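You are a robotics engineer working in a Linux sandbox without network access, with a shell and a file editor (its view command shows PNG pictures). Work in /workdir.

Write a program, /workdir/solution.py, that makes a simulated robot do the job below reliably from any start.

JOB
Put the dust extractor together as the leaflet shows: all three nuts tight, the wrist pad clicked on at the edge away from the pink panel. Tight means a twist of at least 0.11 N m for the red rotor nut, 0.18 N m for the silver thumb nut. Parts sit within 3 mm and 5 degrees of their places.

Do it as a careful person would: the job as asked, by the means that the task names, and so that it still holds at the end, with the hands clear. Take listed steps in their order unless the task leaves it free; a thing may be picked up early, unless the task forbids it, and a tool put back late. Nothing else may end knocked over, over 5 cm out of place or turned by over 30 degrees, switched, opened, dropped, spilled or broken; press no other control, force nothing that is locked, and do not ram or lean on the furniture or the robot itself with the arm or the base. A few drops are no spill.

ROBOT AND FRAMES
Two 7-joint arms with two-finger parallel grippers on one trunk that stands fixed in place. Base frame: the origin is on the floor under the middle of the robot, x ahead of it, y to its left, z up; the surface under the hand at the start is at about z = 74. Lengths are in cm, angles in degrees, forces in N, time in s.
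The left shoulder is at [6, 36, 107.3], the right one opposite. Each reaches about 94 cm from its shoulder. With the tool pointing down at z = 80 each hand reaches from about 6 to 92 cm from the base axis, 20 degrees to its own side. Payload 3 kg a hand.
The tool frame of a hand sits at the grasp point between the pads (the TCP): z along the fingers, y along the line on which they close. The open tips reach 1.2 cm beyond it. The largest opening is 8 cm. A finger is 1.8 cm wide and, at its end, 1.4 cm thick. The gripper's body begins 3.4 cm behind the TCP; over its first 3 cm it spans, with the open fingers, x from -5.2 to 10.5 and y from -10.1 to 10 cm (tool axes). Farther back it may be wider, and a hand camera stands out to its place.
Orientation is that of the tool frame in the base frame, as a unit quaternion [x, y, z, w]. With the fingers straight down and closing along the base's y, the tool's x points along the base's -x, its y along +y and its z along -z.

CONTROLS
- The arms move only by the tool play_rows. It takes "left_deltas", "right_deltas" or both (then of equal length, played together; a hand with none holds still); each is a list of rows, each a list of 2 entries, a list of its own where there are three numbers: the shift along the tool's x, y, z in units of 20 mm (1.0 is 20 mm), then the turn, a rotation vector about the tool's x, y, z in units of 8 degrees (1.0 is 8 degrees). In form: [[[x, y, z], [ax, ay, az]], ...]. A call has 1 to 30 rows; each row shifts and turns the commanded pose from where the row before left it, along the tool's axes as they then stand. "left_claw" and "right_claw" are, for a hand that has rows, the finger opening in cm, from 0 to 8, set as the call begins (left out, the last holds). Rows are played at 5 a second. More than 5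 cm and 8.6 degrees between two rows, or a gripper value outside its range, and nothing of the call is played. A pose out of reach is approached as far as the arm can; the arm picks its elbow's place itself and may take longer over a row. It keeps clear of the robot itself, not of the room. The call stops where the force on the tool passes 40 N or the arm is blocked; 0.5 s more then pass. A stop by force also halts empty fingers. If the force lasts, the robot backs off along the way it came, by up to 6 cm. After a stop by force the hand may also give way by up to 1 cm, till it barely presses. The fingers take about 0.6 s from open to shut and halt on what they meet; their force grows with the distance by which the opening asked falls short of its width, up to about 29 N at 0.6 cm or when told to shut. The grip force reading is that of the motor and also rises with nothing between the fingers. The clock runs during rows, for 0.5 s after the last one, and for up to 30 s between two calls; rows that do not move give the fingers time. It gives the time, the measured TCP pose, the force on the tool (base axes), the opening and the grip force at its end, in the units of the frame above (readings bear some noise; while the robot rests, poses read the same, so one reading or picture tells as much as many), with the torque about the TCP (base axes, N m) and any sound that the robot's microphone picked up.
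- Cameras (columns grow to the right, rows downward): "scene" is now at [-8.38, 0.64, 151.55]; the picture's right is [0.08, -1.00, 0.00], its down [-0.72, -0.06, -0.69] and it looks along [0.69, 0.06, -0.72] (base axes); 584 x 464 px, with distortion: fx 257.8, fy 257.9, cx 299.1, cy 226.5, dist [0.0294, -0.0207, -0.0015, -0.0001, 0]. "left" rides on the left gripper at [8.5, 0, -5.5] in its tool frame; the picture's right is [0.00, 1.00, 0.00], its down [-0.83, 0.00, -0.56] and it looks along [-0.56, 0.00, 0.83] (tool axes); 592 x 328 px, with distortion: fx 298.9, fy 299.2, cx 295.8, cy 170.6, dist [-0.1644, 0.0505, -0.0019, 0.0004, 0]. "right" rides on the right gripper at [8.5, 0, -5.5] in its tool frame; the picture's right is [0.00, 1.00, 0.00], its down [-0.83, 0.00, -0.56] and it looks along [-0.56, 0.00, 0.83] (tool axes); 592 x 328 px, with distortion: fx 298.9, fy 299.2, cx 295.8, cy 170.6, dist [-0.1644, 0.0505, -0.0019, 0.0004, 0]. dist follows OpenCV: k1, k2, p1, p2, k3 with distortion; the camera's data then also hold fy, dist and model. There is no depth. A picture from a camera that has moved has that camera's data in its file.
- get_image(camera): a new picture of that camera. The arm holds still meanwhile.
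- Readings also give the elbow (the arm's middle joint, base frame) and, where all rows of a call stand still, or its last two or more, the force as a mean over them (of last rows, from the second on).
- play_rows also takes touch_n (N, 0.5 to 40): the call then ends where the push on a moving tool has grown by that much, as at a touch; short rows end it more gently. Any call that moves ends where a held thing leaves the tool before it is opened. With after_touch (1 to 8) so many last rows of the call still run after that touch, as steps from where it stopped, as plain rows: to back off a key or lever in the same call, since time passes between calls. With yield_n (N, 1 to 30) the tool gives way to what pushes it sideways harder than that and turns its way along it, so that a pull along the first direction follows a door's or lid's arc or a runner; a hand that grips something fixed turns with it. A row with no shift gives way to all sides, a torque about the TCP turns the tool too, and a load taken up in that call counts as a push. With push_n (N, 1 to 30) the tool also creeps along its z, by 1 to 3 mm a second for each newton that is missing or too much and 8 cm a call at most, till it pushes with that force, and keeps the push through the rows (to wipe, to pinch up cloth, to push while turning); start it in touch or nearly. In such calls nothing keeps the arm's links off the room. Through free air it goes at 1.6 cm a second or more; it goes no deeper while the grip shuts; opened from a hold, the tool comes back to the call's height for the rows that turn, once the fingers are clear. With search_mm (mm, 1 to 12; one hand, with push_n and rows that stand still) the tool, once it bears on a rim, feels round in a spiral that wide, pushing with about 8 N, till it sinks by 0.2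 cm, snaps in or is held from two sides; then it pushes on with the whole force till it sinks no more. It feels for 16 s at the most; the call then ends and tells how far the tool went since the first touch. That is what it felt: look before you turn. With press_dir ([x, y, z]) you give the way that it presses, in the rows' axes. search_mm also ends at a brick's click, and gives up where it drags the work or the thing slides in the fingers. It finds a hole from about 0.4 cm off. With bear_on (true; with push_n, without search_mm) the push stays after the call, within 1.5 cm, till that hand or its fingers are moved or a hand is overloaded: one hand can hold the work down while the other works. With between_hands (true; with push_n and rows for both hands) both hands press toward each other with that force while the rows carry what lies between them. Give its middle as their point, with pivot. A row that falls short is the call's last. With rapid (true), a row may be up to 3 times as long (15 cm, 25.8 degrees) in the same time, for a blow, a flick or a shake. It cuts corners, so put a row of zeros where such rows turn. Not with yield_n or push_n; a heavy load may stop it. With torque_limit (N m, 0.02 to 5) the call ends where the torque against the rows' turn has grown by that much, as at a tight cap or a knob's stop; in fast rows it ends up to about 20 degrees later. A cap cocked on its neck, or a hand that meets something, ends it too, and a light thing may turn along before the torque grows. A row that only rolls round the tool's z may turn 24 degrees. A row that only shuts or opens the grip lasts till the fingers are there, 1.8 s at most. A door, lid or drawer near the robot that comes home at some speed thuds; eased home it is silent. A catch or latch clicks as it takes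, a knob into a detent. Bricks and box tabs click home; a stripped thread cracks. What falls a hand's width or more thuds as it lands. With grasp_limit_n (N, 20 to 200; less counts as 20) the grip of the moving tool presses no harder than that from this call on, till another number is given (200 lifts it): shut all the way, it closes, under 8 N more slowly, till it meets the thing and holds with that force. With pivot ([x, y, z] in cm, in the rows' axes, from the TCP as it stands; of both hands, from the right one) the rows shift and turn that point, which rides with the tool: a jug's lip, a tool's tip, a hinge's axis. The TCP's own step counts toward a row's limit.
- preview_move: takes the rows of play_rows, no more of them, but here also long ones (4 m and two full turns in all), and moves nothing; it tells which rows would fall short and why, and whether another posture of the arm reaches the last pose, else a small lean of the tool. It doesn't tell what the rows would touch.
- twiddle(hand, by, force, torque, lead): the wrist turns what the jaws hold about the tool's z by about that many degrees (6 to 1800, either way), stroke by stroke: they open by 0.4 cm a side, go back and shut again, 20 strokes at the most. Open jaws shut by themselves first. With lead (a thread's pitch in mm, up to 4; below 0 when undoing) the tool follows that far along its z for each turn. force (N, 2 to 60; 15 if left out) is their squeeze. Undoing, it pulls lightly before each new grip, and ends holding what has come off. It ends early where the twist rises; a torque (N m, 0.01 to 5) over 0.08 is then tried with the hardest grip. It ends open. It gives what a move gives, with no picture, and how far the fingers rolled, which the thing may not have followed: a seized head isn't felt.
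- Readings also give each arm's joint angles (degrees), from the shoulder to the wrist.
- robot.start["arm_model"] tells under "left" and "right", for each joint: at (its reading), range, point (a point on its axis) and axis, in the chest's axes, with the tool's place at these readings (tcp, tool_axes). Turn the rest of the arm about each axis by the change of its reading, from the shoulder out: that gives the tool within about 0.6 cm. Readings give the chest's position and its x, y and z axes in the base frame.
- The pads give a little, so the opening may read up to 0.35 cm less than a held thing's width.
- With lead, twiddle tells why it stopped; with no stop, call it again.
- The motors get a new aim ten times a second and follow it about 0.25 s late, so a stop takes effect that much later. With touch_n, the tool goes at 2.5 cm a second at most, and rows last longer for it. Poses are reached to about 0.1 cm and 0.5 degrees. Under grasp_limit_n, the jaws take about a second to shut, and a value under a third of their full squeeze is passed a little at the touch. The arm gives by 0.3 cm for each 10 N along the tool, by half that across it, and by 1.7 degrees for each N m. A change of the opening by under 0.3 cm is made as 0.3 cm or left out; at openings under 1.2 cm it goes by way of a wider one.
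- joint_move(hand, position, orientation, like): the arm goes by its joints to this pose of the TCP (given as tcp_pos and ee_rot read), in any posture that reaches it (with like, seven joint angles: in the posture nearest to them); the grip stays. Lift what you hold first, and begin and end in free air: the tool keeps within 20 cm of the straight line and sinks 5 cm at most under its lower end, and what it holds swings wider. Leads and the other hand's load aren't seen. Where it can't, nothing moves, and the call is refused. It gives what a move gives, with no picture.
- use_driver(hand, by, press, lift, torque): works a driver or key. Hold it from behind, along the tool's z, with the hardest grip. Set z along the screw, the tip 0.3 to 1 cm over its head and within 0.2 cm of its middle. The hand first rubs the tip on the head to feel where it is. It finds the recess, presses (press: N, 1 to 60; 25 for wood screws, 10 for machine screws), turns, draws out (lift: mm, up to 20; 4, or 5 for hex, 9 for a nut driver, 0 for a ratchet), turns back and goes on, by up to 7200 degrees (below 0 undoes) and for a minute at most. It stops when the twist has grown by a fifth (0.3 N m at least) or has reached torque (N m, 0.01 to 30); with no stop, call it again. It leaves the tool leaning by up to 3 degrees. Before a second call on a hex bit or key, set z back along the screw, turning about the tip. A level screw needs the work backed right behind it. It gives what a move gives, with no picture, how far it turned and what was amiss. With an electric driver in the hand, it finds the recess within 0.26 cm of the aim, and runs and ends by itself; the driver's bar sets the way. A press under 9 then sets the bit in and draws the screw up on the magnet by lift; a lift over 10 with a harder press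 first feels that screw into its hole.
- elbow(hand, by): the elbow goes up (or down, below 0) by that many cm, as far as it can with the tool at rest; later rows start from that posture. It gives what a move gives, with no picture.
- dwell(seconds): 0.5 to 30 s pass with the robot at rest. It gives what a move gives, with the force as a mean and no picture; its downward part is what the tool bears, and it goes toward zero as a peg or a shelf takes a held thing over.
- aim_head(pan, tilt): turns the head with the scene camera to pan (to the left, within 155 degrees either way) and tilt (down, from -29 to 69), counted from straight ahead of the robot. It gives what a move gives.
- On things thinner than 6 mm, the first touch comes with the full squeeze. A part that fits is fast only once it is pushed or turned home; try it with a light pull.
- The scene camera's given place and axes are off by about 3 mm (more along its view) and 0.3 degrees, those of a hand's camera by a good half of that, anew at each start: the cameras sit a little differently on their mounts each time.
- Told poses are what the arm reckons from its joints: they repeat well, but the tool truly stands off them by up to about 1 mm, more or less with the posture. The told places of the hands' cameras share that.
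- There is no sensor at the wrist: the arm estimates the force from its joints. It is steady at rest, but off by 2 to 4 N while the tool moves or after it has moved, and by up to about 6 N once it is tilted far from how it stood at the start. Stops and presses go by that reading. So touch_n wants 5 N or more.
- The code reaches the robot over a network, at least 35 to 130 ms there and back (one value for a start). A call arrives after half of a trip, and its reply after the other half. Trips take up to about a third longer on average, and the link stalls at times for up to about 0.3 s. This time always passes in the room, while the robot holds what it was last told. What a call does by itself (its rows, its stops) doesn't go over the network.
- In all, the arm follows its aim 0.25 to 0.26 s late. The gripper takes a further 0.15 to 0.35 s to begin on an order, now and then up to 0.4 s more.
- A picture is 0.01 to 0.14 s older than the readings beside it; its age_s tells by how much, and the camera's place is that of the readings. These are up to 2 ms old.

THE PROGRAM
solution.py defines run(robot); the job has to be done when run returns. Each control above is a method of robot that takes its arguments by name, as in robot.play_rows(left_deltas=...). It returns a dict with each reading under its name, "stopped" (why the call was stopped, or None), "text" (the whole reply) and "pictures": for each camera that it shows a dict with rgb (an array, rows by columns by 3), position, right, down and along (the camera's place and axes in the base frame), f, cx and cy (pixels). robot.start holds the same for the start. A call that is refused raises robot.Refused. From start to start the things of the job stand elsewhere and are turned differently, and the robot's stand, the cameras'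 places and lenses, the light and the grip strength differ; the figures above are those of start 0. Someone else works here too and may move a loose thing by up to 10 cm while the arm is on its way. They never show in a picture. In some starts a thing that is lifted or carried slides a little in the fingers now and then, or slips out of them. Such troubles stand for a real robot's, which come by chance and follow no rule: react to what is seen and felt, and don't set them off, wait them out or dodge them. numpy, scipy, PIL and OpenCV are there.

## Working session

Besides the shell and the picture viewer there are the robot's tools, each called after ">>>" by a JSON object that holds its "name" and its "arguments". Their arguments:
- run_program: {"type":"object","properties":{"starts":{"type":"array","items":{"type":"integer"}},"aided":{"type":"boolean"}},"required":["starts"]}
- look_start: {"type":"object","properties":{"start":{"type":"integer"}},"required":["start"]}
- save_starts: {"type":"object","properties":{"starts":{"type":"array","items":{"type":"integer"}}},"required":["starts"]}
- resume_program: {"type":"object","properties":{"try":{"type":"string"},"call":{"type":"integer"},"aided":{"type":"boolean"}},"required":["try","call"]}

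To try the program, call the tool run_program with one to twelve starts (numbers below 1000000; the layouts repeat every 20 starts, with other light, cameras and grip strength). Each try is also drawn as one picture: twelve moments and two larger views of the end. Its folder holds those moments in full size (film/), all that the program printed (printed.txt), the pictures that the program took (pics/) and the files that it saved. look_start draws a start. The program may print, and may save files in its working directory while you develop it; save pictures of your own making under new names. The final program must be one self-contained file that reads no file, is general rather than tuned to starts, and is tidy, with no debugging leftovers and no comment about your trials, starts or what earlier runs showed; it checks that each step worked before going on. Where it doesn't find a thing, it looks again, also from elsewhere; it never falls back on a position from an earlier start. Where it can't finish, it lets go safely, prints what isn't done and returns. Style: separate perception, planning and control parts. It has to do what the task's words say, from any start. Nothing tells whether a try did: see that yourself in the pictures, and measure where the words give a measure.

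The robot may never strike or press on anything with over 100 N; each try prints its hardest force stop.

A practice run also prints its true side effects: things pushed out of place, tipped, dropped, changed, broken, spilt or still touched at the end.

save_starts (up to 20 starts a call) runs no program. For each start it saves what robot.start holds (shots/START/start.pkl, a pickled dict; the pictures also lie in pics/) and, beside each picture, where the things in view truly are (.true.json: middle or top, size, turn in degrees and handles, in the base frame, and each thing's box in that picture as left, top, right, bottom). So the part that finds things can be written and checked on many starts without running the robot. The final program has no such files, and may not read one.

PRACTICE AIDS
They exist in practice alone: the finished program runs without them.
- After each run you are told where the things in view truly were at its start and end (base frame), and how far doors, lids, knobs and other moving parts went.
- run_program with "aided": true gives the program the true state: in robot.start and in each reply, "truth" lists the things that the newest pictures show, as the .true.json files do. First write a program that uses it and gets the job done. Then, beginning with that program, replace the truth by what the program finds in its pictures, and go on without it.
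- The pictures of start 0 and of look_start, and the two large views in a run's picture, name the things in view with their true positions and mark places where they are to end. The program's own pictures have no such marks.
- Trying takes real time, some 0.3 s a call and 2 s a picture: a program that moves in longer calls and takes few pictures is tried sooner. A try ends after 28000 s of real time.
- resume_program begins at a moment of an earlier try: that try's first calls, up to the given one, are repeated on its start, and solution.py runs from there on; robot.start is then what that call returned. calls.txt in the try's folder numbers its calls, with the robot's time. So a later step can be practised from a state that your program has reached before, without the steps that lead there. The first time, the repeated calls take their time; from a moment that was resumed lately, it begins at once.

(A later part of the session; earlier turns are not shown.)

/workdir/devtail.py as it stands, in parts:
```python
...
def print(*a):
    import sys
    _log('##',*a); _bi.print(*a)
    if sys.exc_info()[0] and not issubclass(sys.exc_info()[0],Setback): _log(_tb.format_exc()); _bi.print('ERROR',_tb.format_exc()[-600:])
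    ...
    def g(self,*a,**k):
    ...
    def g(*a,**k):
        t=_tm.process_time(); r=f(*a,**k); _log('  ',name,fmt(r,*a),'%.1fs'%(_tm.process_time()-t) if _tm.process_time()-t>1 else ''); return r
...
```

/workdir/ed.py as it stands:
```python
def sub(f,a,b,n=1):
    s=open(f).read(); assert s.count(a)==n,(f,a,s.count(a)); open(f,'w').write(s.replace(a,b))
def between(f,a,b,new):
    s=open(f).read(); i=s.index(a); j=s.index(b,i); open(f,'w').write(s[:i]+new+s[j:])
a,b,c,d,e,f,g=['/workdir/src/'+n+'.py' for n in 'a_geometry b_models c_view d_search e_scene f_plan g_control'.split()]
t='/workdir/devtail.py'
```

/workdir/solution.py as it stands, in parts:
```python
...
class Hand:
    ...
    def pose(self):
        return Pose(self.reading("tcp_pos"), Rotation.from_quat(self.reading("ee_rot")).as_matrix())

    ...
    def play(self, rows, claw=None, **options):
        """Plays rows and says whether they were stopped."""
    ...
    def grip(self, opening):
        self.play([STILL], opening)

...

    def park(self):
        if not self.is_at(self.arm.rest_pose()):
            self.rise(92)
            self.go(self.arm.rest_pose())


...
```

```bash
cd /workdir && W=210 ./L2 050_start402 "not seen on its seat" 22 30; echo ......; W=210 ./L2 050_start402 "it has moved" 14 6; cat runs/044_start402/printed.txt
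```

```text
500.1 located (61.48 -24.66 74.81 y87.8 t0.0) T[61.5 -24.7 74.8 y-92 t0]
500.1 best_grasp (61.48 -24.66 74.81 y87.8 t0.0) T[61.5 -24.7 74.8 y-92 t0] heading -2 lean 0 open 2.0 drawback 0 crowd 17 strain 14 
502.5 c244 r 8 {'claw': 2.0} p [61.48, -24.62, 89.98] h-2.1 F [0.3, 0.5, 0.2] w 2.04 0.0 j7 16.6 ey -34.11 
503.9 c245 r 4 p [61.42, -24.66, 82.91] h-1.9 F [0.9, -0.1, 0.7] w 2.04 0.0 j7 19.0 ey -34.1 
503.9 best_grasp (61.47 -24.64 74.80 y87.8 t0.0) T[61.5 -24.7 74.8 y-92 t0] heading -2 lean 0 open 2.0 drawback 0 crowd 18 strain 14 
504.9 c247 r 2 {'claw': 2.0} p [61.42, -24.66, 82.93] h-1.9 F [0.9, -0.1, 0.5] w 2.04 0.0 j7 19.0 ey -34.1 
509.5 c248 r 20 {'touch_n': 6.0} p [61.46, -24.64, 77.42] h-1.9 F [-1.3, 1.1, -0.4] w 2.04 0.1 j7 20.3 ey -33.7 
510.6 c249 r 1 {'claw': 0} p [61.46, -24.64, 77.43] h-1.9 F [-1.4, 1.0, -0.2] w 0.5 34.2 j7 20.3 ey -33.7 
512.2 c250 r 5 p [61.46, -24.61, 78.95] h-1.9 F [-0.5, 0.5, -0.8] w 0.5 33.9 j7 20.0 ey -33.8 
513.8 c251 r 5 p [61.46, -24.63, 87.41] h-1.9 F [-0.2, 0.3, -0.4] w 0.5 34.3 j7 17.6 ey -34.19 
516.5 c252 r 11 p [66.13, -0.78, 87.45] h1.1 F [-0.5, 0.1, 0.1] w 0.5 34.1 j7 35.5 ey -25.29 
516.5 track_held cartridge (66.13 -0.70 84.85 y90.9 t0.7) 0.85 d[ 0. 0.09 -0.05] T[66.2 -0.8 84.8 y-89 t0] 
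516.5 track_level frame (66.24 -4.13 78.64 y-88.6 t0.1) 0.78 moved 0.04 T[66.3 -4.2 78.6 y92 t0] 
517.8 c254 r 3 p [66.22, -0.92, 84.7] h1.5 F [-0.4, 0.3, -0.3] w 0.5 34.0 j7 34.9 ey -24.99 
521.5 c255 r 18 {'touch_n': 6.0} p [66.28, -0.95, 81.54] h1.5 F [0.0, 0.1, 0.1] w 0.5 34.4 j7 35.1 ey -24.63 ['stopped in row 16 : the force on the tool changed by as much as was asked']
521.5 inserted at (66.26 -0.87 78.94 y91.3 t0.2)
522.7 c256 r 1 {'claw': 2.0} p [66.17, -0.97, 81.54] h1.5 F [0.2, 0.3, -0.4] w 2.02 0.1 j7 34.9 ey -24.63 
524.5 c257 r 6 p [66.22, -0.93, 89.92] h1.5 F [-0.2, 0.3, 0.3] w 2.02 0.1 j7 33.9 ey -25.6 
526.1 c258 r 5 {'claw': 6.0} p [66.24, -2.47, 91.99] h29.3 F [-0.7, 1.3, -0.1] w 6.0 0.0 j7 7.2 ey -27.4 
526.1 track_level frame (66.22 -4.17 78.63 y-88.6 t0.1) 0.81 moved 0.05 T[66.3 -4.2 78.6 y92 t0] 
526.1 judge cartridge sup 0.65 col 1.00 [ 0.03 0.12 -0.42] tilt 0.8
526.1 seated False T[66.2 -1.0 78.9 y-88 t0] T[66.3 -4.2 74.0 y-89 t0]
526.1 ## cartridge: it is not seen on its seat
526.1 > let_go call 259
527.2 c260 r 2 {'claw': 6.0} p [66.23, -2.48, 91.98] h29.2 F [-0.7, 1.3, -0.1] w 6.0 0.1 j7 7.3 ey -27.4 
527.2 track_level frame (66.23 -4.17 78.63 y-88.6 t0.1) 0.81 moved 0.04 T[66.3 -4.2 78.6 y92 t0] 
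527.2 judge cartridge sup 0.66 col 1.00 [ 0.03 0.12 -0.41] tilt 0.9
527.2 seated False T[66.2 -1.0 78.9 y-88 t0] T[66.3 -4.2 74.0 y-89 t0]
527.2 > make_room cartridge call 261
529.7 c262 r 9 {'claw': 7.0} p [64.07, 0.95, 91.88] h-37.7 F [0.3, -0.8, 0.2] w 7.01 0.0 j7 72.5 ey -24.11 
532.3 c264 r 10 {'claw': 7.0} p [63.8, -2.25, 91.86] h30.1 F [-0.4, 0.0, -0.3] w 7.01 0.1 j7 7.1 ey -27.51 
535.0 c266 r 10 {'claw': 7.0} p [66.67, -3.51, 91.86] h98.2 F [0.3, 0.7, -0.2] w 7.01 0.1 j7 -58.1 ey -30.4 
535.0 find cartridge 0.50(66.10 -0.66 78.41 y-90.2 t10.1) 0.38(71.24 -4.70 78.75 y-14.3 t77.6) 2.9s
539.1 c268 r 3 p [66.67, -3.6, 94.57] h98.1 F [0.4, 0.5, 0.9] w 7.01 0.0 j7 -58.7 ey -30.49 
540.0 c269 r 2 p [66.66, -3.57, 94.57] h98.1 F [0.2, 0.6, 0.8] w 7.01 0.1 j7 -58.2 ey -30.4 
541.1 c270 r 0 elbow p [66.65, -3.56, 94.58] h98.1 F [0.1, 0.4, 0.7] w 7.01 0.0 j7 -62.0 ey -28.6 
542.5 c271 r 4 {'claw': 7.0} p [67.37, -3.27, 94.55] h118.2 F [-0.3, -1.2, -0.5] w 7.01 0.1 j7 -80.6 ey -29.0 
544.9 c273 r 9 {'claw': 7.0} p [64.48, -3.09, 94.56] h54.3 F [0.0, -0.7, 0.3] w 7.01 0.0 j7 -19.8 ey -27.49 
546.9 c275 r 7 {'claw': 7.0} p [63.29, -1.11, 94.53] h6.2 F [-0.2, 0.5, -0.2] w 7.01 0.2 j7 27.8 ey -25.5 
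549.3 c277 r 9 {'claw': 7.0} p [64.66, 1.52, 94.52] h-57.6 F [-1.0, 0.1, 0.0] w 7.01 0.1 j7 89.1 ey -22.4 
549.3 find cartridge 0.66(66.16 -0.96 78.88 y-88.7 t0.8) 0.34(65.42 -6.34 80.95 y-105.6 t73.5) 2.6s
549.3 located (66.18 -0.94 78.88 y-88.6 t0.0) T[66.2 -1.0 78.9 y-88 t0]
549.3 best_grasp (66.18 -0.94 78.88 y-88.6 t0.0) T[66.2 -1.0 78.9 y-88 t0] heading 1 lean 0 open 2.0 drawback 0 crowd 37 strain 29 
554.4 c279 r 9 {'claw': 2.0} p [66.22, -0.98, 94.55] h1.1 F [-1.8, 0.6, -0.7] w 2.04 0.1 j7 31.4 ey -24.9 
555.8 c280 r 4 p [66.19, -0.97, 87.01] h1.1 F [-0.2, 0.1, -0.7] w 2.04 0.1 j7 31.6 ey -23.89 
555.8 best_grasp (66.19 -0.92 78.88 y-88.7 t0.0) T[66.2 -1.0 78.9 y-88 t0] heading 1 lean 0 open 2.0 drawback 0 crowd 36 strain 29 
556.8 c282 r 2 {'claw': 2.0} p [66.19, -0.97, 87.04] h1.1 F [-0.4, 0.2, -0.6] w 2.04 0.0 j7 31.7 ey -23.89 
561.4 c283 r 20 {'touch_n': 6.0} p [66.21, -0.92, 81.5] h1.1 F [0.6, -0.5, 0.0] w 2.04 0.0 j7 31.9 ey -23.01 
562.5 c284 r 1 {'claw': 0} p [66.2, -0.91, 81.5] h1.5 F [0.7, -0.5, -0.4] w 0.5 34.2 j7 31.6 ey -23.11 
564.1 c285 r 5 p [66.18, -0.94, 82.99] h1.5 F [0.2, -0.7, -0.9] w 0.5 34.2 j7 31.5 ey -23.29 
565.2 c286 r 3 p [66.16, -0.93, 87.52] h1.5 F [-0.3, -0.3, -1.7] w 0.5 34.3 j7 31.3 ey -24.02 
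566.2 c287 r 2 p [66.17, -0.83, 87.46] h1.5 F [-0.6, -0.6, -1.5] w 0.5 34.2 j7 31.4 ey -23.89 
566.2 track_held cartridge (66.11 -0.75 84.91 y-88.6 t0.6) 0.87 d[ 0.05 0.08 -0.1 ] T[66.2 -0.8 84.8 y-89 t0] 
......
802.3 c393 l 5 p [66.36, -11.76, 89.96] h17.5 F [-0.6, -0.1, -0.1] w 3.96 0.0 j7 55.2 ey 17.11 
804.5 c394 l 8 {'claw': 6.0} p [66.39, -7.95, 92.02] h-36.1 F [1.2, -0.3, -0.5] w 5.98 0.0 j7 2.6 ey 20.5 
804.5 track_level grille (66.13 -4.25 81.42 y-88.8 t0.0) 0.65 moved 0.17 T[66.2 -4.3 81.4 y-89 t0] 
804.5 judge silver nut sup 0.65 col 1.00 [-0.04 0.05 -0.02] tilt 0.2
804.5 seated True T[66.3 -11.9 81.7 y-153 t0] T[66.2 -4.3 74.0 y-89 t0]
804.5 > complete silver nut call 395
804.5 > make_room silver nut call 395
807.8 c396 l 10 {'claw': 7.0} p [66.43, 27.32, 90.03] h37.0 F [-1.9, -1.8, 1.3] w 6.96 0.1 j7 41.2 ey 31.3 
810.8 c398 l 12 {'claw': 7.0} p [66.88, 31.18, 89.97] h-49.4 F [0.2, -1.1, 1.5] w 6.96 0.0 j7 -43.5 ey 35.0 
810.8 find silver nut 0.78(68.67 29.06 74.73 y-0.0 t0.5) 1.1s
810.8 located (68.65 29.05 74.79 y-0.1 t0.0) T[68.7 29.0 74.8 y40 t0]
810.8 best_grasp (68.65 29.05 74.79 y-0.1 t0.0) T[68.7 29.0 74.8 y40 t0] heading -6 lean 0 open 4.0 drawback 0 crowd 0 strain 0 
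814.2 c400 l 7 {'claw': 4.0} p [68.65, 29.05, 89.98] h-6.0 F [-1.0, 2.0, 0.9] w 3.96 0.1 j7 -1.1 ey 33.02 
815.6 c401 l 4 p [68.65, 29.02, 81.73] h-6.0 F [0.5, 1.0, 2.3] w 3.96 0.0 j7 -1.5 ey 32.59 
815.6 ## silver nut: it has moved
815.6 > let_go call 402
817.6 c403 l 7 p [68.63, 29.05, 91.99] h-6.0 F [-1.4, -0.2, 1.1] w 3.96 0.1 j7 -0.9 ey 33.21 
817.6 > make_room silver nut call 403
820.0 c404 l 7 {'claw': 7.0} p [66.44, 27.23, 90.04] h37.0 F [0.8, 0.6, 1.1] w 6.96 0.1 j7 40.5 ey 31.0 
823.0 c406 l 12 {'claw': 7.0} p [66.87, 31.23, 90.03] h-49.7 F [1.0, -0.3, 0.4] w 6.96 0.0 j7 -44.1 ey 34.8 
823.0 find silver nut 0.71(64.18 25.34 74.80 y0.0 t1.7) 1.1s
The extractor is assembled.
```

```bash
cd /workdir && grep -n "def judge_seat" -A16 src/*.py; grep -h " judge " runs/04[4-8]_*/log.txt runs/050_*/log.txt | python3 -c "
import sys,re,numpy as np,collections
D=collections.defaultdict(list)
for l in sys.stdin:
    m=re.search(r'judge (\D+) sup (\S+) col (\S+) \[(.*)\] tilt (\S+)',l)
    D[m[1]].append([float(m[2]),float(m[3]),*map(float,m[4].split()),float(m[5])])
for k,v in D.items():
    v=np.array(v); g=v[(v[:,0]>0.45)]
    print(k,len(v),len(g),'z',np.round(np.percentile(g[:,4],[0,5,50,95,100]),2),'xy',np.round(np.percentile(np.hypot(g[:,2],g[:,3]),[50,95,100]),2),'tilt',np.round(np.percentile(g[:,5],[50,95,100]),1))
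"; grep -n "def screw_down" -A32 src/g_control.py
```

```text
src/e_scene.py:127:def judge_seat(kind, seat, view, play):
src/e_scene.py-128-    """Whether a part is seen on its seat, or no more than play above it."""
src/e_scene.py-129-    turns = np.arange(0, kind.period, 4) if kind is ROTOR else [0]
src/e_scene.py-130-    shifts = grid((0.1, 3), (0.1, 3), (play / 2, 4)) + UP * play / 2
src/e_scene.py-131-    start = scan(kind.edges, seat, [view], shifts, np.outer(turns, UP), 0.08)[0]
src/e_scene.py-132-    pose = fit(kind.edges, start, [view], (0.1, 0.1, 0.3, 1, 1, 2), (6, 4, 3, 2, 2))
src/e_scene.py-133-    sure = agreement(Part(kind, pose), view)
src/e_scene.py-134-    return sure > 0.35 and pose.gap(seat) < 0.3 and -0.4 < pose.p[2] - seat.p[2] < play + 0.4 and pose.tilt < 4
rotor 39 38 z [-0.05 -0.04  0.02  0.15  0.22] xy [0.03 0.07 0.1 ] tilt [0.3 0.4 0.6]
red nut 49 36 z [0.1  0.12 0.17 0.2  0.21] xy [0.06 0.08 0.09] tilt [0.1 0.2 0.2]
frame 42 42 z [-0.02 -0.02  0.    0.01  0.02] xy [0.   0.01 0.03] tilt [0.2 0.5 0.7]
cartridge 83 79 z [-0.42 -0.19 -0.06  0.09  0.18] xy [0.06 0.14 0.18] tilt [0.7 1.6 2.5]
grille 39 39 z [-0.01 -0.01  0.    0.01  0.01] xy [0.   0.02 0.08] tilt [0.2 0.3 0.9]
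silver nut 76 75 z [-0.19 -0.09  0.06  0.34  0.66] xy [0.09 0.14 0.18] tilt [0.2 0.5 0.7]
wrist pad 42 39 z [-0.11  0.01  0.11  0.18  0.57] xy [0.04 0.2  0.3 ] tilt [1.3 2.3 3.1]
544:    def screw_down(self, step):
545-        """Runs a nut down with a light grip, which slips once it is seated, and tightens it with the full one."""
546-        hand, kind = self.hand, step.kind
547-        axis = (hand.pose @ self.in_hand).apply(UP * kind.size[2] / 2)[:2]
548-        floor = self.scene.housing.p[2] + kind.grip[2]
549-        to_turn = (step.rest - step.seat[2]) / PITCH * 360
550-        low, high = hand.arm.free_headings(self.scene.housing, [*axis, floor + step.seat[2]])
551-        light, loose = kind.width - 0.15, kind.width + 0.9
552-
553-        def place(turned):
554-            return [*axis, floor + max(step.rest - PITCH * turned / 360, step.seat[2])]
555-
556-        turned = 0.0
557-        while turned < 2.2 * to_turn:
558-            hand.grip(loose)
559-            hand.spin(place(turned), high)
560-            if turned > min(to_turn, 2200) and hand.stands_twist(step.twist + TWIST_MARGIN):
561-                hand.spin(place(turned), high)
562-                hand.grip(0)
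563-                hand.play([[[0, 0, 0], [0, 0, 0.4]]] * 12)
564-                return
565-            hand.grip(light)
566-            if not hand.holds(kind):
567-                raise Setback("it is not on its thread")
568-            turned += hand.heading - low
569-            hand.spin(place(turned), low)
570-        raise Setback("it does not get tight")
571-
572-    def let_go(self):
573-        """Leaves the hand empty and high, with what it held laid down, on a board if it can get there."""
574-        hand, part, self.held = self.hand, self.held, None
575-        if part:
576-            low = TABLE + part.kind.grip[2]
```

```bash
cd /workdir && python3 - <<'EOF'
from ed import *
sub(e,'-0.4 < pose.p[2] - seat.p[2] < play + 0.4','-0.6 < pose.p[2] - seat.p[2] < play + 0.4')
sub(g,'''                hand.grip(0)
                hand.play([[[0, 0, 0], [0, 0, 0.4]]] * 12)
                return
''','''                hand.nip_up()
                return
''')
sub(g,'''    def park(self):
''','''    def nip_up(self):
        """Gives a seated nut a last slow turn with the full grip, which slips before the thread can strip."""
        self.grip(0)
        self.play([[[0, 0, 0], [0, 0, 0.4]]] * 12)

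    def park(self):
''')
sub(g,'''"""Runs a nut down with a light grip, which slips once it is seated, and tightens it with the full one."""''','''"""Runs a nut down with a light grip until it stands the twist that is asked, and nips it up."""''')
EOF
./mk final; awk 'length>120' solution.py | wc -l; wc -l solution.py; cat src/a_geometry.py src/b_models.py
```

```text
0
1925 solution.py
"""Assembles the dust extractor with two arms and their hand cameras.

The file has five parts: geometry, the parts' models, perception, planning and
control. Lengths are in cm, angles in degrees, forces in N and twists in N m.
"""
import functools
import itertools
import re
from dataclasses import dataclass, replace

import cv2
import numpy as np
from scipy import ndimage
from scipy.spatial.transform import Rotation


# ----------------------------------------------------------------------------
# Geometry
# ----------------------------------------------------------------------------

def rotation(vector):
    """Rotation matrix of a rotation vector in degrees."""
    return cv2.Rodrigues(np.radians(np.asarray(vector, float)))[0]


def rotation_vector(matrix):
    return Rotation.from_matrix(matrix).as_rotvec(degrees=True)


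def nearest_angle(angle, reference=0.0, period=360.0):
    """The angle, give or take whole periods, that lies nearest the reference."""
    return reference + (angle - reference + period / 2) % period - period / 2


def unit(vectors):
    return vectors / np.maximum(np.linalg.norm(vectors, axis=-1, keepdims=True), 1e-9)


def beyond(vector, length):
    """What is left of a vector when that length is taken off it."""
    return unit(vector) * max(np.linalg.norm(vector) - length, 0)


class Pose:
    """A rigid placement: position p and rotation matrix R."""

    def __init__(self, p=(0, 0, 0), R=np.eye(3)):
        self.p = np.array(p, float)
        self.R = np.array(R, float)

    @staticmethod
    def level(p, yaw=0.0):
        return Pose(p, rotation([0, 0, yaw]))

    def __matmul__(self, other):
        return Pose(self.apply(other.p), self.R @ other.R)

    def apply(self, points):
        return np.asarray(points, float) @ self.R.T + self.p

    def inverse(self):
        return Pose(-self.R.T @ self.p, self.R.T)

    def shifted(self, by):
        return Pose(self.p + by, self.R)

    def raised(self, by):
        return self.shifted([0, 0, by])

    def gap(self, other):
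        """Distance to another pose, seen from above."""
        return np.linalg.norm((self.p - other.p)[:2])

    @property
    def yaw(self):
        return np.degrees(np.arctan2(self.R[1, 0] - self.R[0, 1], self.R[0, 0] + self.R[1, 1]))

    @property
    def tilt(self):
        return np.degrees(np.arccos(np.clip(self.R[2, 2], -1, 1)))


HALF_TURN = Pose.level((0, 0, 0), 180)

# ----------------------------------------------------------------------------
# Models of the parts. A part's origin is the middle of its underside.
# ----------------------------------------------------------------------------

@dataclass
class Edges:
    """Points on a body's edges, each with its direction and its two faces' normals."""
    point: np.ndarray
    along: np.ndarray
    face1: np.ndarray
    face2: np.ndarray
    smooth: np.ndarray

    def __add__(self, other):
        return Edges(*(np.concatenate(pair) for pair in zip(vars(self).values(), vars(other).values())))

    def where(self, keep):
        return Edges(*(values[keep] for values in vars(self).values()))

    def placed(self, pose):
        directions = (values @ pose.R.T for values in (self.along, self.face1, self.face2))
        return Edges(pose.apply(self.point), *directions, self.smooth)

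    def at(self, x=0.0, y=0.0, z=0.0):
        return self.placed(Pose((x, y, z)))

    def paired(self, x, y=0.0):
        return self.at(x, y) + self.at(-x, y)

    def thinned(self, count):
        return self.where(slice(None, None, len(self.point) // count + 1))

    def shown_to(self, eyes):
        """A sharp edge shows if one of its faces does; a smooth one only as an outline."""
        first, second = (eyes @ face.T > (face * self.point).sum(1) for face in (self.face1, self.face2))
        return np.where(self.smooth, first != second, first | second)


def outline(hx, hy, corner, step):
    """Points and outward normals along a rectangle with round corners."""
    points, normals = [], []
    arc = max(4, round(corner * np.pi / 2 / step)) if corner > 0.1 else 0
    for side in range(4):
        turn = rotation([0, 0, 90 * side])
        out, half = ((hx, hy), (hy, hx))[side % 2]
        margin = half - (corner or 0.25)
        count = round(2 * margin / step)
        local = [([out, margin * ((2 * i + 1) / count - 1), 0], [1, 0, 0]) for i in range(count)]
        for angle in (np.arange(arc) + 0.5) * np.pi / 2 / max(arc, 1):
            normal = np.array([np.cos(angle), np.sin(angle), 0])
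            local.append((corner * normal + [out - corner, half - corner, 0], normal))
        points += [turn @ p for p, _ in local]
        normals += [turn @ n for _, n in local]
    return np.array(points), np.array(normals)


TOP, SIDE, FOOT, POCKET, BELOW = (0, 90), (0, 0), (0, -90), (90, 90), (-90, -90)
UP = np.array([0.0, 0.0, 1.0])


def ring(hx, hy, corner, z, slopes=TOP, smooth=False, step=0.5):
    """A level edge, with the body on its left. The slopes are the elevations of its faces' normals."""
    points, out = outline(hx, hy, corner, step)
    faces = [out * np.cos(a) + UP * np.sin(a) for a in np.radians(slopes)]
    along = np.cross(UP, -out if slopes in (POCKET, BELOW) else out)
    return Edges(points + UP * z, along, *faces, np.full(len(points), smooth))


def circle(radius, z, slopes=TOP, step=0.3):
    return ring(radius, radius, radius, z, slopes, step=step)


def cylinder(radius, heights):
    """The upright outline of a cylinder, whichever side it is seen from."""
    angles, z = (a.ravel() for a in np.meshgrid(np.arange(0, 360, 10), heights))
    out, before, after = (np.stack([np.cos(a), np.sin(a), 0 * a], 1)
                          for a in np.radians([angles, angles - 5, angles + 5]))
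    return Edges(out * radius + np.outer(z, UP), np.tile(UP, (len(z), 1)), before, after, np.ones(len(z), bool))


def curve(points):
    """A free edge through these points."""
    points = np.asarray(points, float)
    up = np.tile(UP, (len(points) - 1, 1))
    return Edges((points[1:] + points[:-1]) / 2, unit(np.diff(points, axis=0)), up, up, np.zeros(len(up), bool))


def polar(radius, degrees, z):
    radius, angle, z = np.broadcast_arrays(radius, np.radians(degrees), z)
    return np.stack([radius * np.cos(angle), radius * np.sin(angle), z], -1).reshape(-1, 3)


def rotor_blades():
    """The edges of the rotor's seven swept blades."""
    out = np.linspace(0.25, 1, 7)
    radius, sweep = 1.7 + 3.9 * out, -11.9 + 13.8 * out
    across = np.linspace(0, 1, 8)
    blade = (curve(polar(radius, sweep, 0.12))
             + curve(polar(5.6, sweep[-1] + 34.8 * across, 0.13 + 0.88 * across))
             + curve(polar(radius, sweep + 35, 0.93 + 0.08 * out)[::-1]))
    return sum((blade.placed(Pose.level((0, 0, 0), 360 / 7 * k)) for k in range(1, 7)), blade)


def bore(height, step):
    return circle(0.31, height, POCKET, step) + circle(0.31, 0, BELOW, step)


def nut_edges(radius, low, high, top):
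    rim = circle(radius, high, step=0.25) + circle(radius - 0.02, low, FOOT, step=0.25)
    return rim + cylinder(radius, np.linspace(low + 0.15, high - 0.15, 3)) + bore(top, 0.3) + circle(0.8, 0, BELOW)


def cartridge_edges():
    windows = ring(1.11, 5.81, 0, 1.26, POCKET, step=0.4).paired(1.41)
    behind_tab = (abs(windows.point[:, 0]) < 1) & (abs(windows.point[:, 1]) < 3)
    return ring(2.79, 6.09, 0, 1.26, step=0.4) + windows.where(~behind_tab)


def grille_edges():
    slots = ring(5.99, 4.7, 0, 0.28, POCKET).at(0, -1.3)
    holes, knob = circle(0.33, 0.28, POCKET).paired(STUD_X), circle(0.87, 1.52).at(0, -0.5)
    return ring(9, 7, 0.85, 0.28) + slots.where(abs(slots.along[:, 1]) > 0.9) + holes + knob


def pad_edges():
    """The pad's base with its two peg holes, and the outlines of its rounded cushion."""
    edges = ring(5.45, 1.5, 0, 0, FOOT, step=0.3) + ring(5.45, 1.5, 0, 0.85, SIDE, step=0.6)
    edges += circle(0.24, 0, BELOW, 0.1).paired(PEG_X)
    for slope in range(-30, 90, 10):
        inset, z = 0.9 * (1 - np.cos(np.radians(slope))), 1.4 + 0.9 * np.sin(np.radians(slope))
        edges += ring(5.51 - inset, 1.61 - inset, max(0.74 - inset, 0.11), z, (slope - 5, slope + 5), True, 0.3)
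    return edges


@dataclass(eq=False)
class Kind:
    """What a kind of part looks like and how it is held."""
    name: str
    size: tuple            # half length, half width and height
    period: float          # the turn after which its edges look the same; 0 if it is round
    edges: Edges           # all edges worth fitting
    contour: Edges         # the edges across which its tint falls off
    tint: tuple            # weights of log red, green and blue that set it off from its surroundings
    spots: list            # points that have its colour
    colour: tuple          # the ranges of lightness, red over green and blue over green at these points
    grip: tuple            # where the TCP holds it
    headings: tuple        # the hand's headings on it, give or take half a turn; none if any will do
    width: float           # the opening that reads when it is held
    opening: float         # the opening with which the fingers come and go

    @property
    def radius(self):
        return self.size[0] if self.size[0] == self.size[1] else np.hypot(*self.size[:2])


class Block:
    """A box, or a cylinder if it is as long as it is wide, of a half length, half width and height."""

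    def __init__(self, size, pose):
        self.size, self.pose = size, pose
        self.corner = size[0] if size[0] == size[1] else 0.7

    @property
    def centre(self):
        return self.pose.apply(UP * self.size[2] / 2)

    def extent(self, directions):
        """How far it reaches from its middle along these directions of its own."""
        half = np.array([self.size[0] - self.corner, self.size[1] - self.corner, self.size[2] / 2])
        return abs(directions) @ half + self.corner * np.linalg.norm(directions[..., :2], axis=-1)

    def footprint(self):
        return self.pose.apply(outline(self.size[0] + 0.1, self.size[1] + 0.1, self.corner + 0.1, 1.0)[0])

    def hull(self):
        foot = self.footprint()
        return np.vstack([foot, foot + self.pose.R[:, 2] * self.size[2]])

    def aside(self, points):
        """How far these points lie outside its footprint; below zero inside."""
        out = abs(self.pose.inverse().apply(points)[..., :2]) - self.size[:2] + self.corner
        return np.linalg.norm(np.maximum(out, 0), axis=-1) + np.minimum(out.max(-1), 0) - self.corner

    def distance(self, points, rise=1.0):
        """How clear of it these points are, beside it or above it; a height counts rise times."""
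        return np.maximum(self.aside(points), rise * (self.pose.inverse().apply(points)[..., 2] - self.size[2]))


class Part(Block):
    """One part of a kind, at a pose."""

    def __init__(self, kind, pose):
        super().__init__(kind.size, pose)
        self.kind = kind

    def levelled(self):
        return Part(self.kind, Pose.level(self.centre - UP * self.size[2] / 2, self.pose.yaw))


def spots(xs, ys, z):
    return [(x * i, y * j, z) for x in xs for y in ys for i in (-1, 1) for j in (-1, 1)]


STUD_X, PEG_X = 7.6, 3.5
LIGHT, DARK, MAGENTA = (0, 0, 1), (-1, 0, 0.4), (1, -2, 1)
ANY, NEUTRAL = (-9, 9), ((-0.25, 0.3), (-0.3, 0.25))
HOUSING_TOP = ring(9, 7, 0.88, 4.53) + circle(6.05, 4.53, POCKET, 0.5)
HOUSING_SIDES = ring(9, 7, 0.88, 0.26, FOOT) + cylinder(0.3, np.arange(5.2, 9, 0.4)).paired(STUD_X)
BLADE_SPOTS = polar([3.2, 4.8], np.add.outer(np.arange(7) * 360 / 7, [11, 17]), 0.55)   # the flat hub can glare
FRAME_BAYS = ring(2.91, 6.2, 0, 2.75, POCKET).paired(3.31) + circle(0.35, 2.75, POCKET).paired(STUD_X)

HOUSING = Kind(
    "housing", (9, 7, 9.3), 180, HOUSING_TOP + HOUSING_SIDES, HOUSING_TOP,
    LIGHT, spots((5.5, 7.5), (4, 6), 4.53), ((-0.2, 9), *NEUTRAL), (0, 0, 4.2), (), 0.55, 2.5)
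ROTOR = Kind(
    "rotor", (5.6, 5.6, 1.9), 360 / 7, rotor_blades() + circle(1.7, 1.89) + circle(0.32, 1.89, POCKET), rotor_blades(),
    DARK, BLADE_SPOTS, ((-9, -0.45), ANY, ANY), (0, 0, 2.35), (), 3.3, 5.0)
RED_NUT = Kind(
    "red nut", (1.25, 1.25, 1.1), 0, nut_edges(1.245, 0.27, 1.03, 1.11), circle(1.245, 0.8),
    (1, -1, 0), spots((0.4, 0.7), (0.4, 0.7), 1.05), (ANY, (0.7, 9), (-0.2, 0.9)), (0, 0, 1.35), (), 2.38, 4.0)
SILVER_NUT = Kind(
    "silver nut", (1.3, 1.3, 1.3), 0, nut_edges(1.3, 0.44, 1.23, 1.31),
    circle(1.3, 1.23) + bore(1.3, 0.06),
    LIGHT, spots((0.4, 0.7), (0.4, 0.7), 1.25), ((-0.8, 9), *NEUTRAL), (0, 0, 1.45), (), 2.47, 4.0)
FRAME = Kind(
    "frame", (9, 7, 2.8), 180, ring(8.98, 6.98, 0.82, 2.75) + ring(8.98, 6.98, 0.82, 0, FOOT) + FRAME_BAYS,
    ring(9.2, 7.2, 0.9, 1.6),
    DARK, spots((7, 8.3), (2, 4, 6), 2.75), ((-9, -0.1), *NEUTRAL), (0, 0, 2.2), (90,), 0.77, 2.6)
CARTRIDGE = Kind(
    "cartridge", (2.8, 6.1, 2.4), 180, cartridge_edges() + ring(2.79, 6.09, 0, 0, FOOT, step=0.4), cartridge_edges(),
    (-1, 0, 1), spots((0.1, 2.65), (4, 5), 1.26), (ANY, (-9, -0.15), (0.05, 9)), (0, 0, 2.65), (90,), 0.53, 2.0)
GRILLE = Kind(
    "grille", (9, 7, 1.6), 180, grille_edges(), ring(9, 7, 0.85, 0.28),
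    MAGENTA, spots((7, 8.3), (2, 4, 6), 0.28), ((-0.35, 9), (0.08, 0.6), (-0.3, 0.15)),
    (0, -0.5, 1.65), (90, 65, 115), 1.71, 3.4)
PAD = Kind(
    "wrist pad", (5.5, 1.6, 2.3), 180, pad_edges(), ring(5.4, 1.55, 0.7, 1.6, step=0.3),
    MAGENTA, spots((1, 3, 4.7), (0.5,), 2.3), (ANY, (0.3, 1.2), (0.25, 1.2)), (0, 0, 1.5), (0,), 3.15, 4.7)

# The pad on its back shows its white base.
PAD_FLIP = Pose((0, 0, PAD.size[2]), rotation([180, 0, 0]))
UPTURNED_PAD = replace(PAD, edges=PAD.edges.placed(PAD_FLIP), contour=ring(5.45, 1.5, 0, 2.3, step=0.3), tint=LIGHT,
                       colour=((0, 9), *NEUTRAL))
# How parts are held that have toppled, so that their usual grip is out of reach.
TOPPLED_HOLDS = {PAD: replace(PAD, width=2.2), CARTRIDGE: replace(CARTRIDGE, grip=(0, 0, 1.8), width=5.52, opening=7.0)}
```

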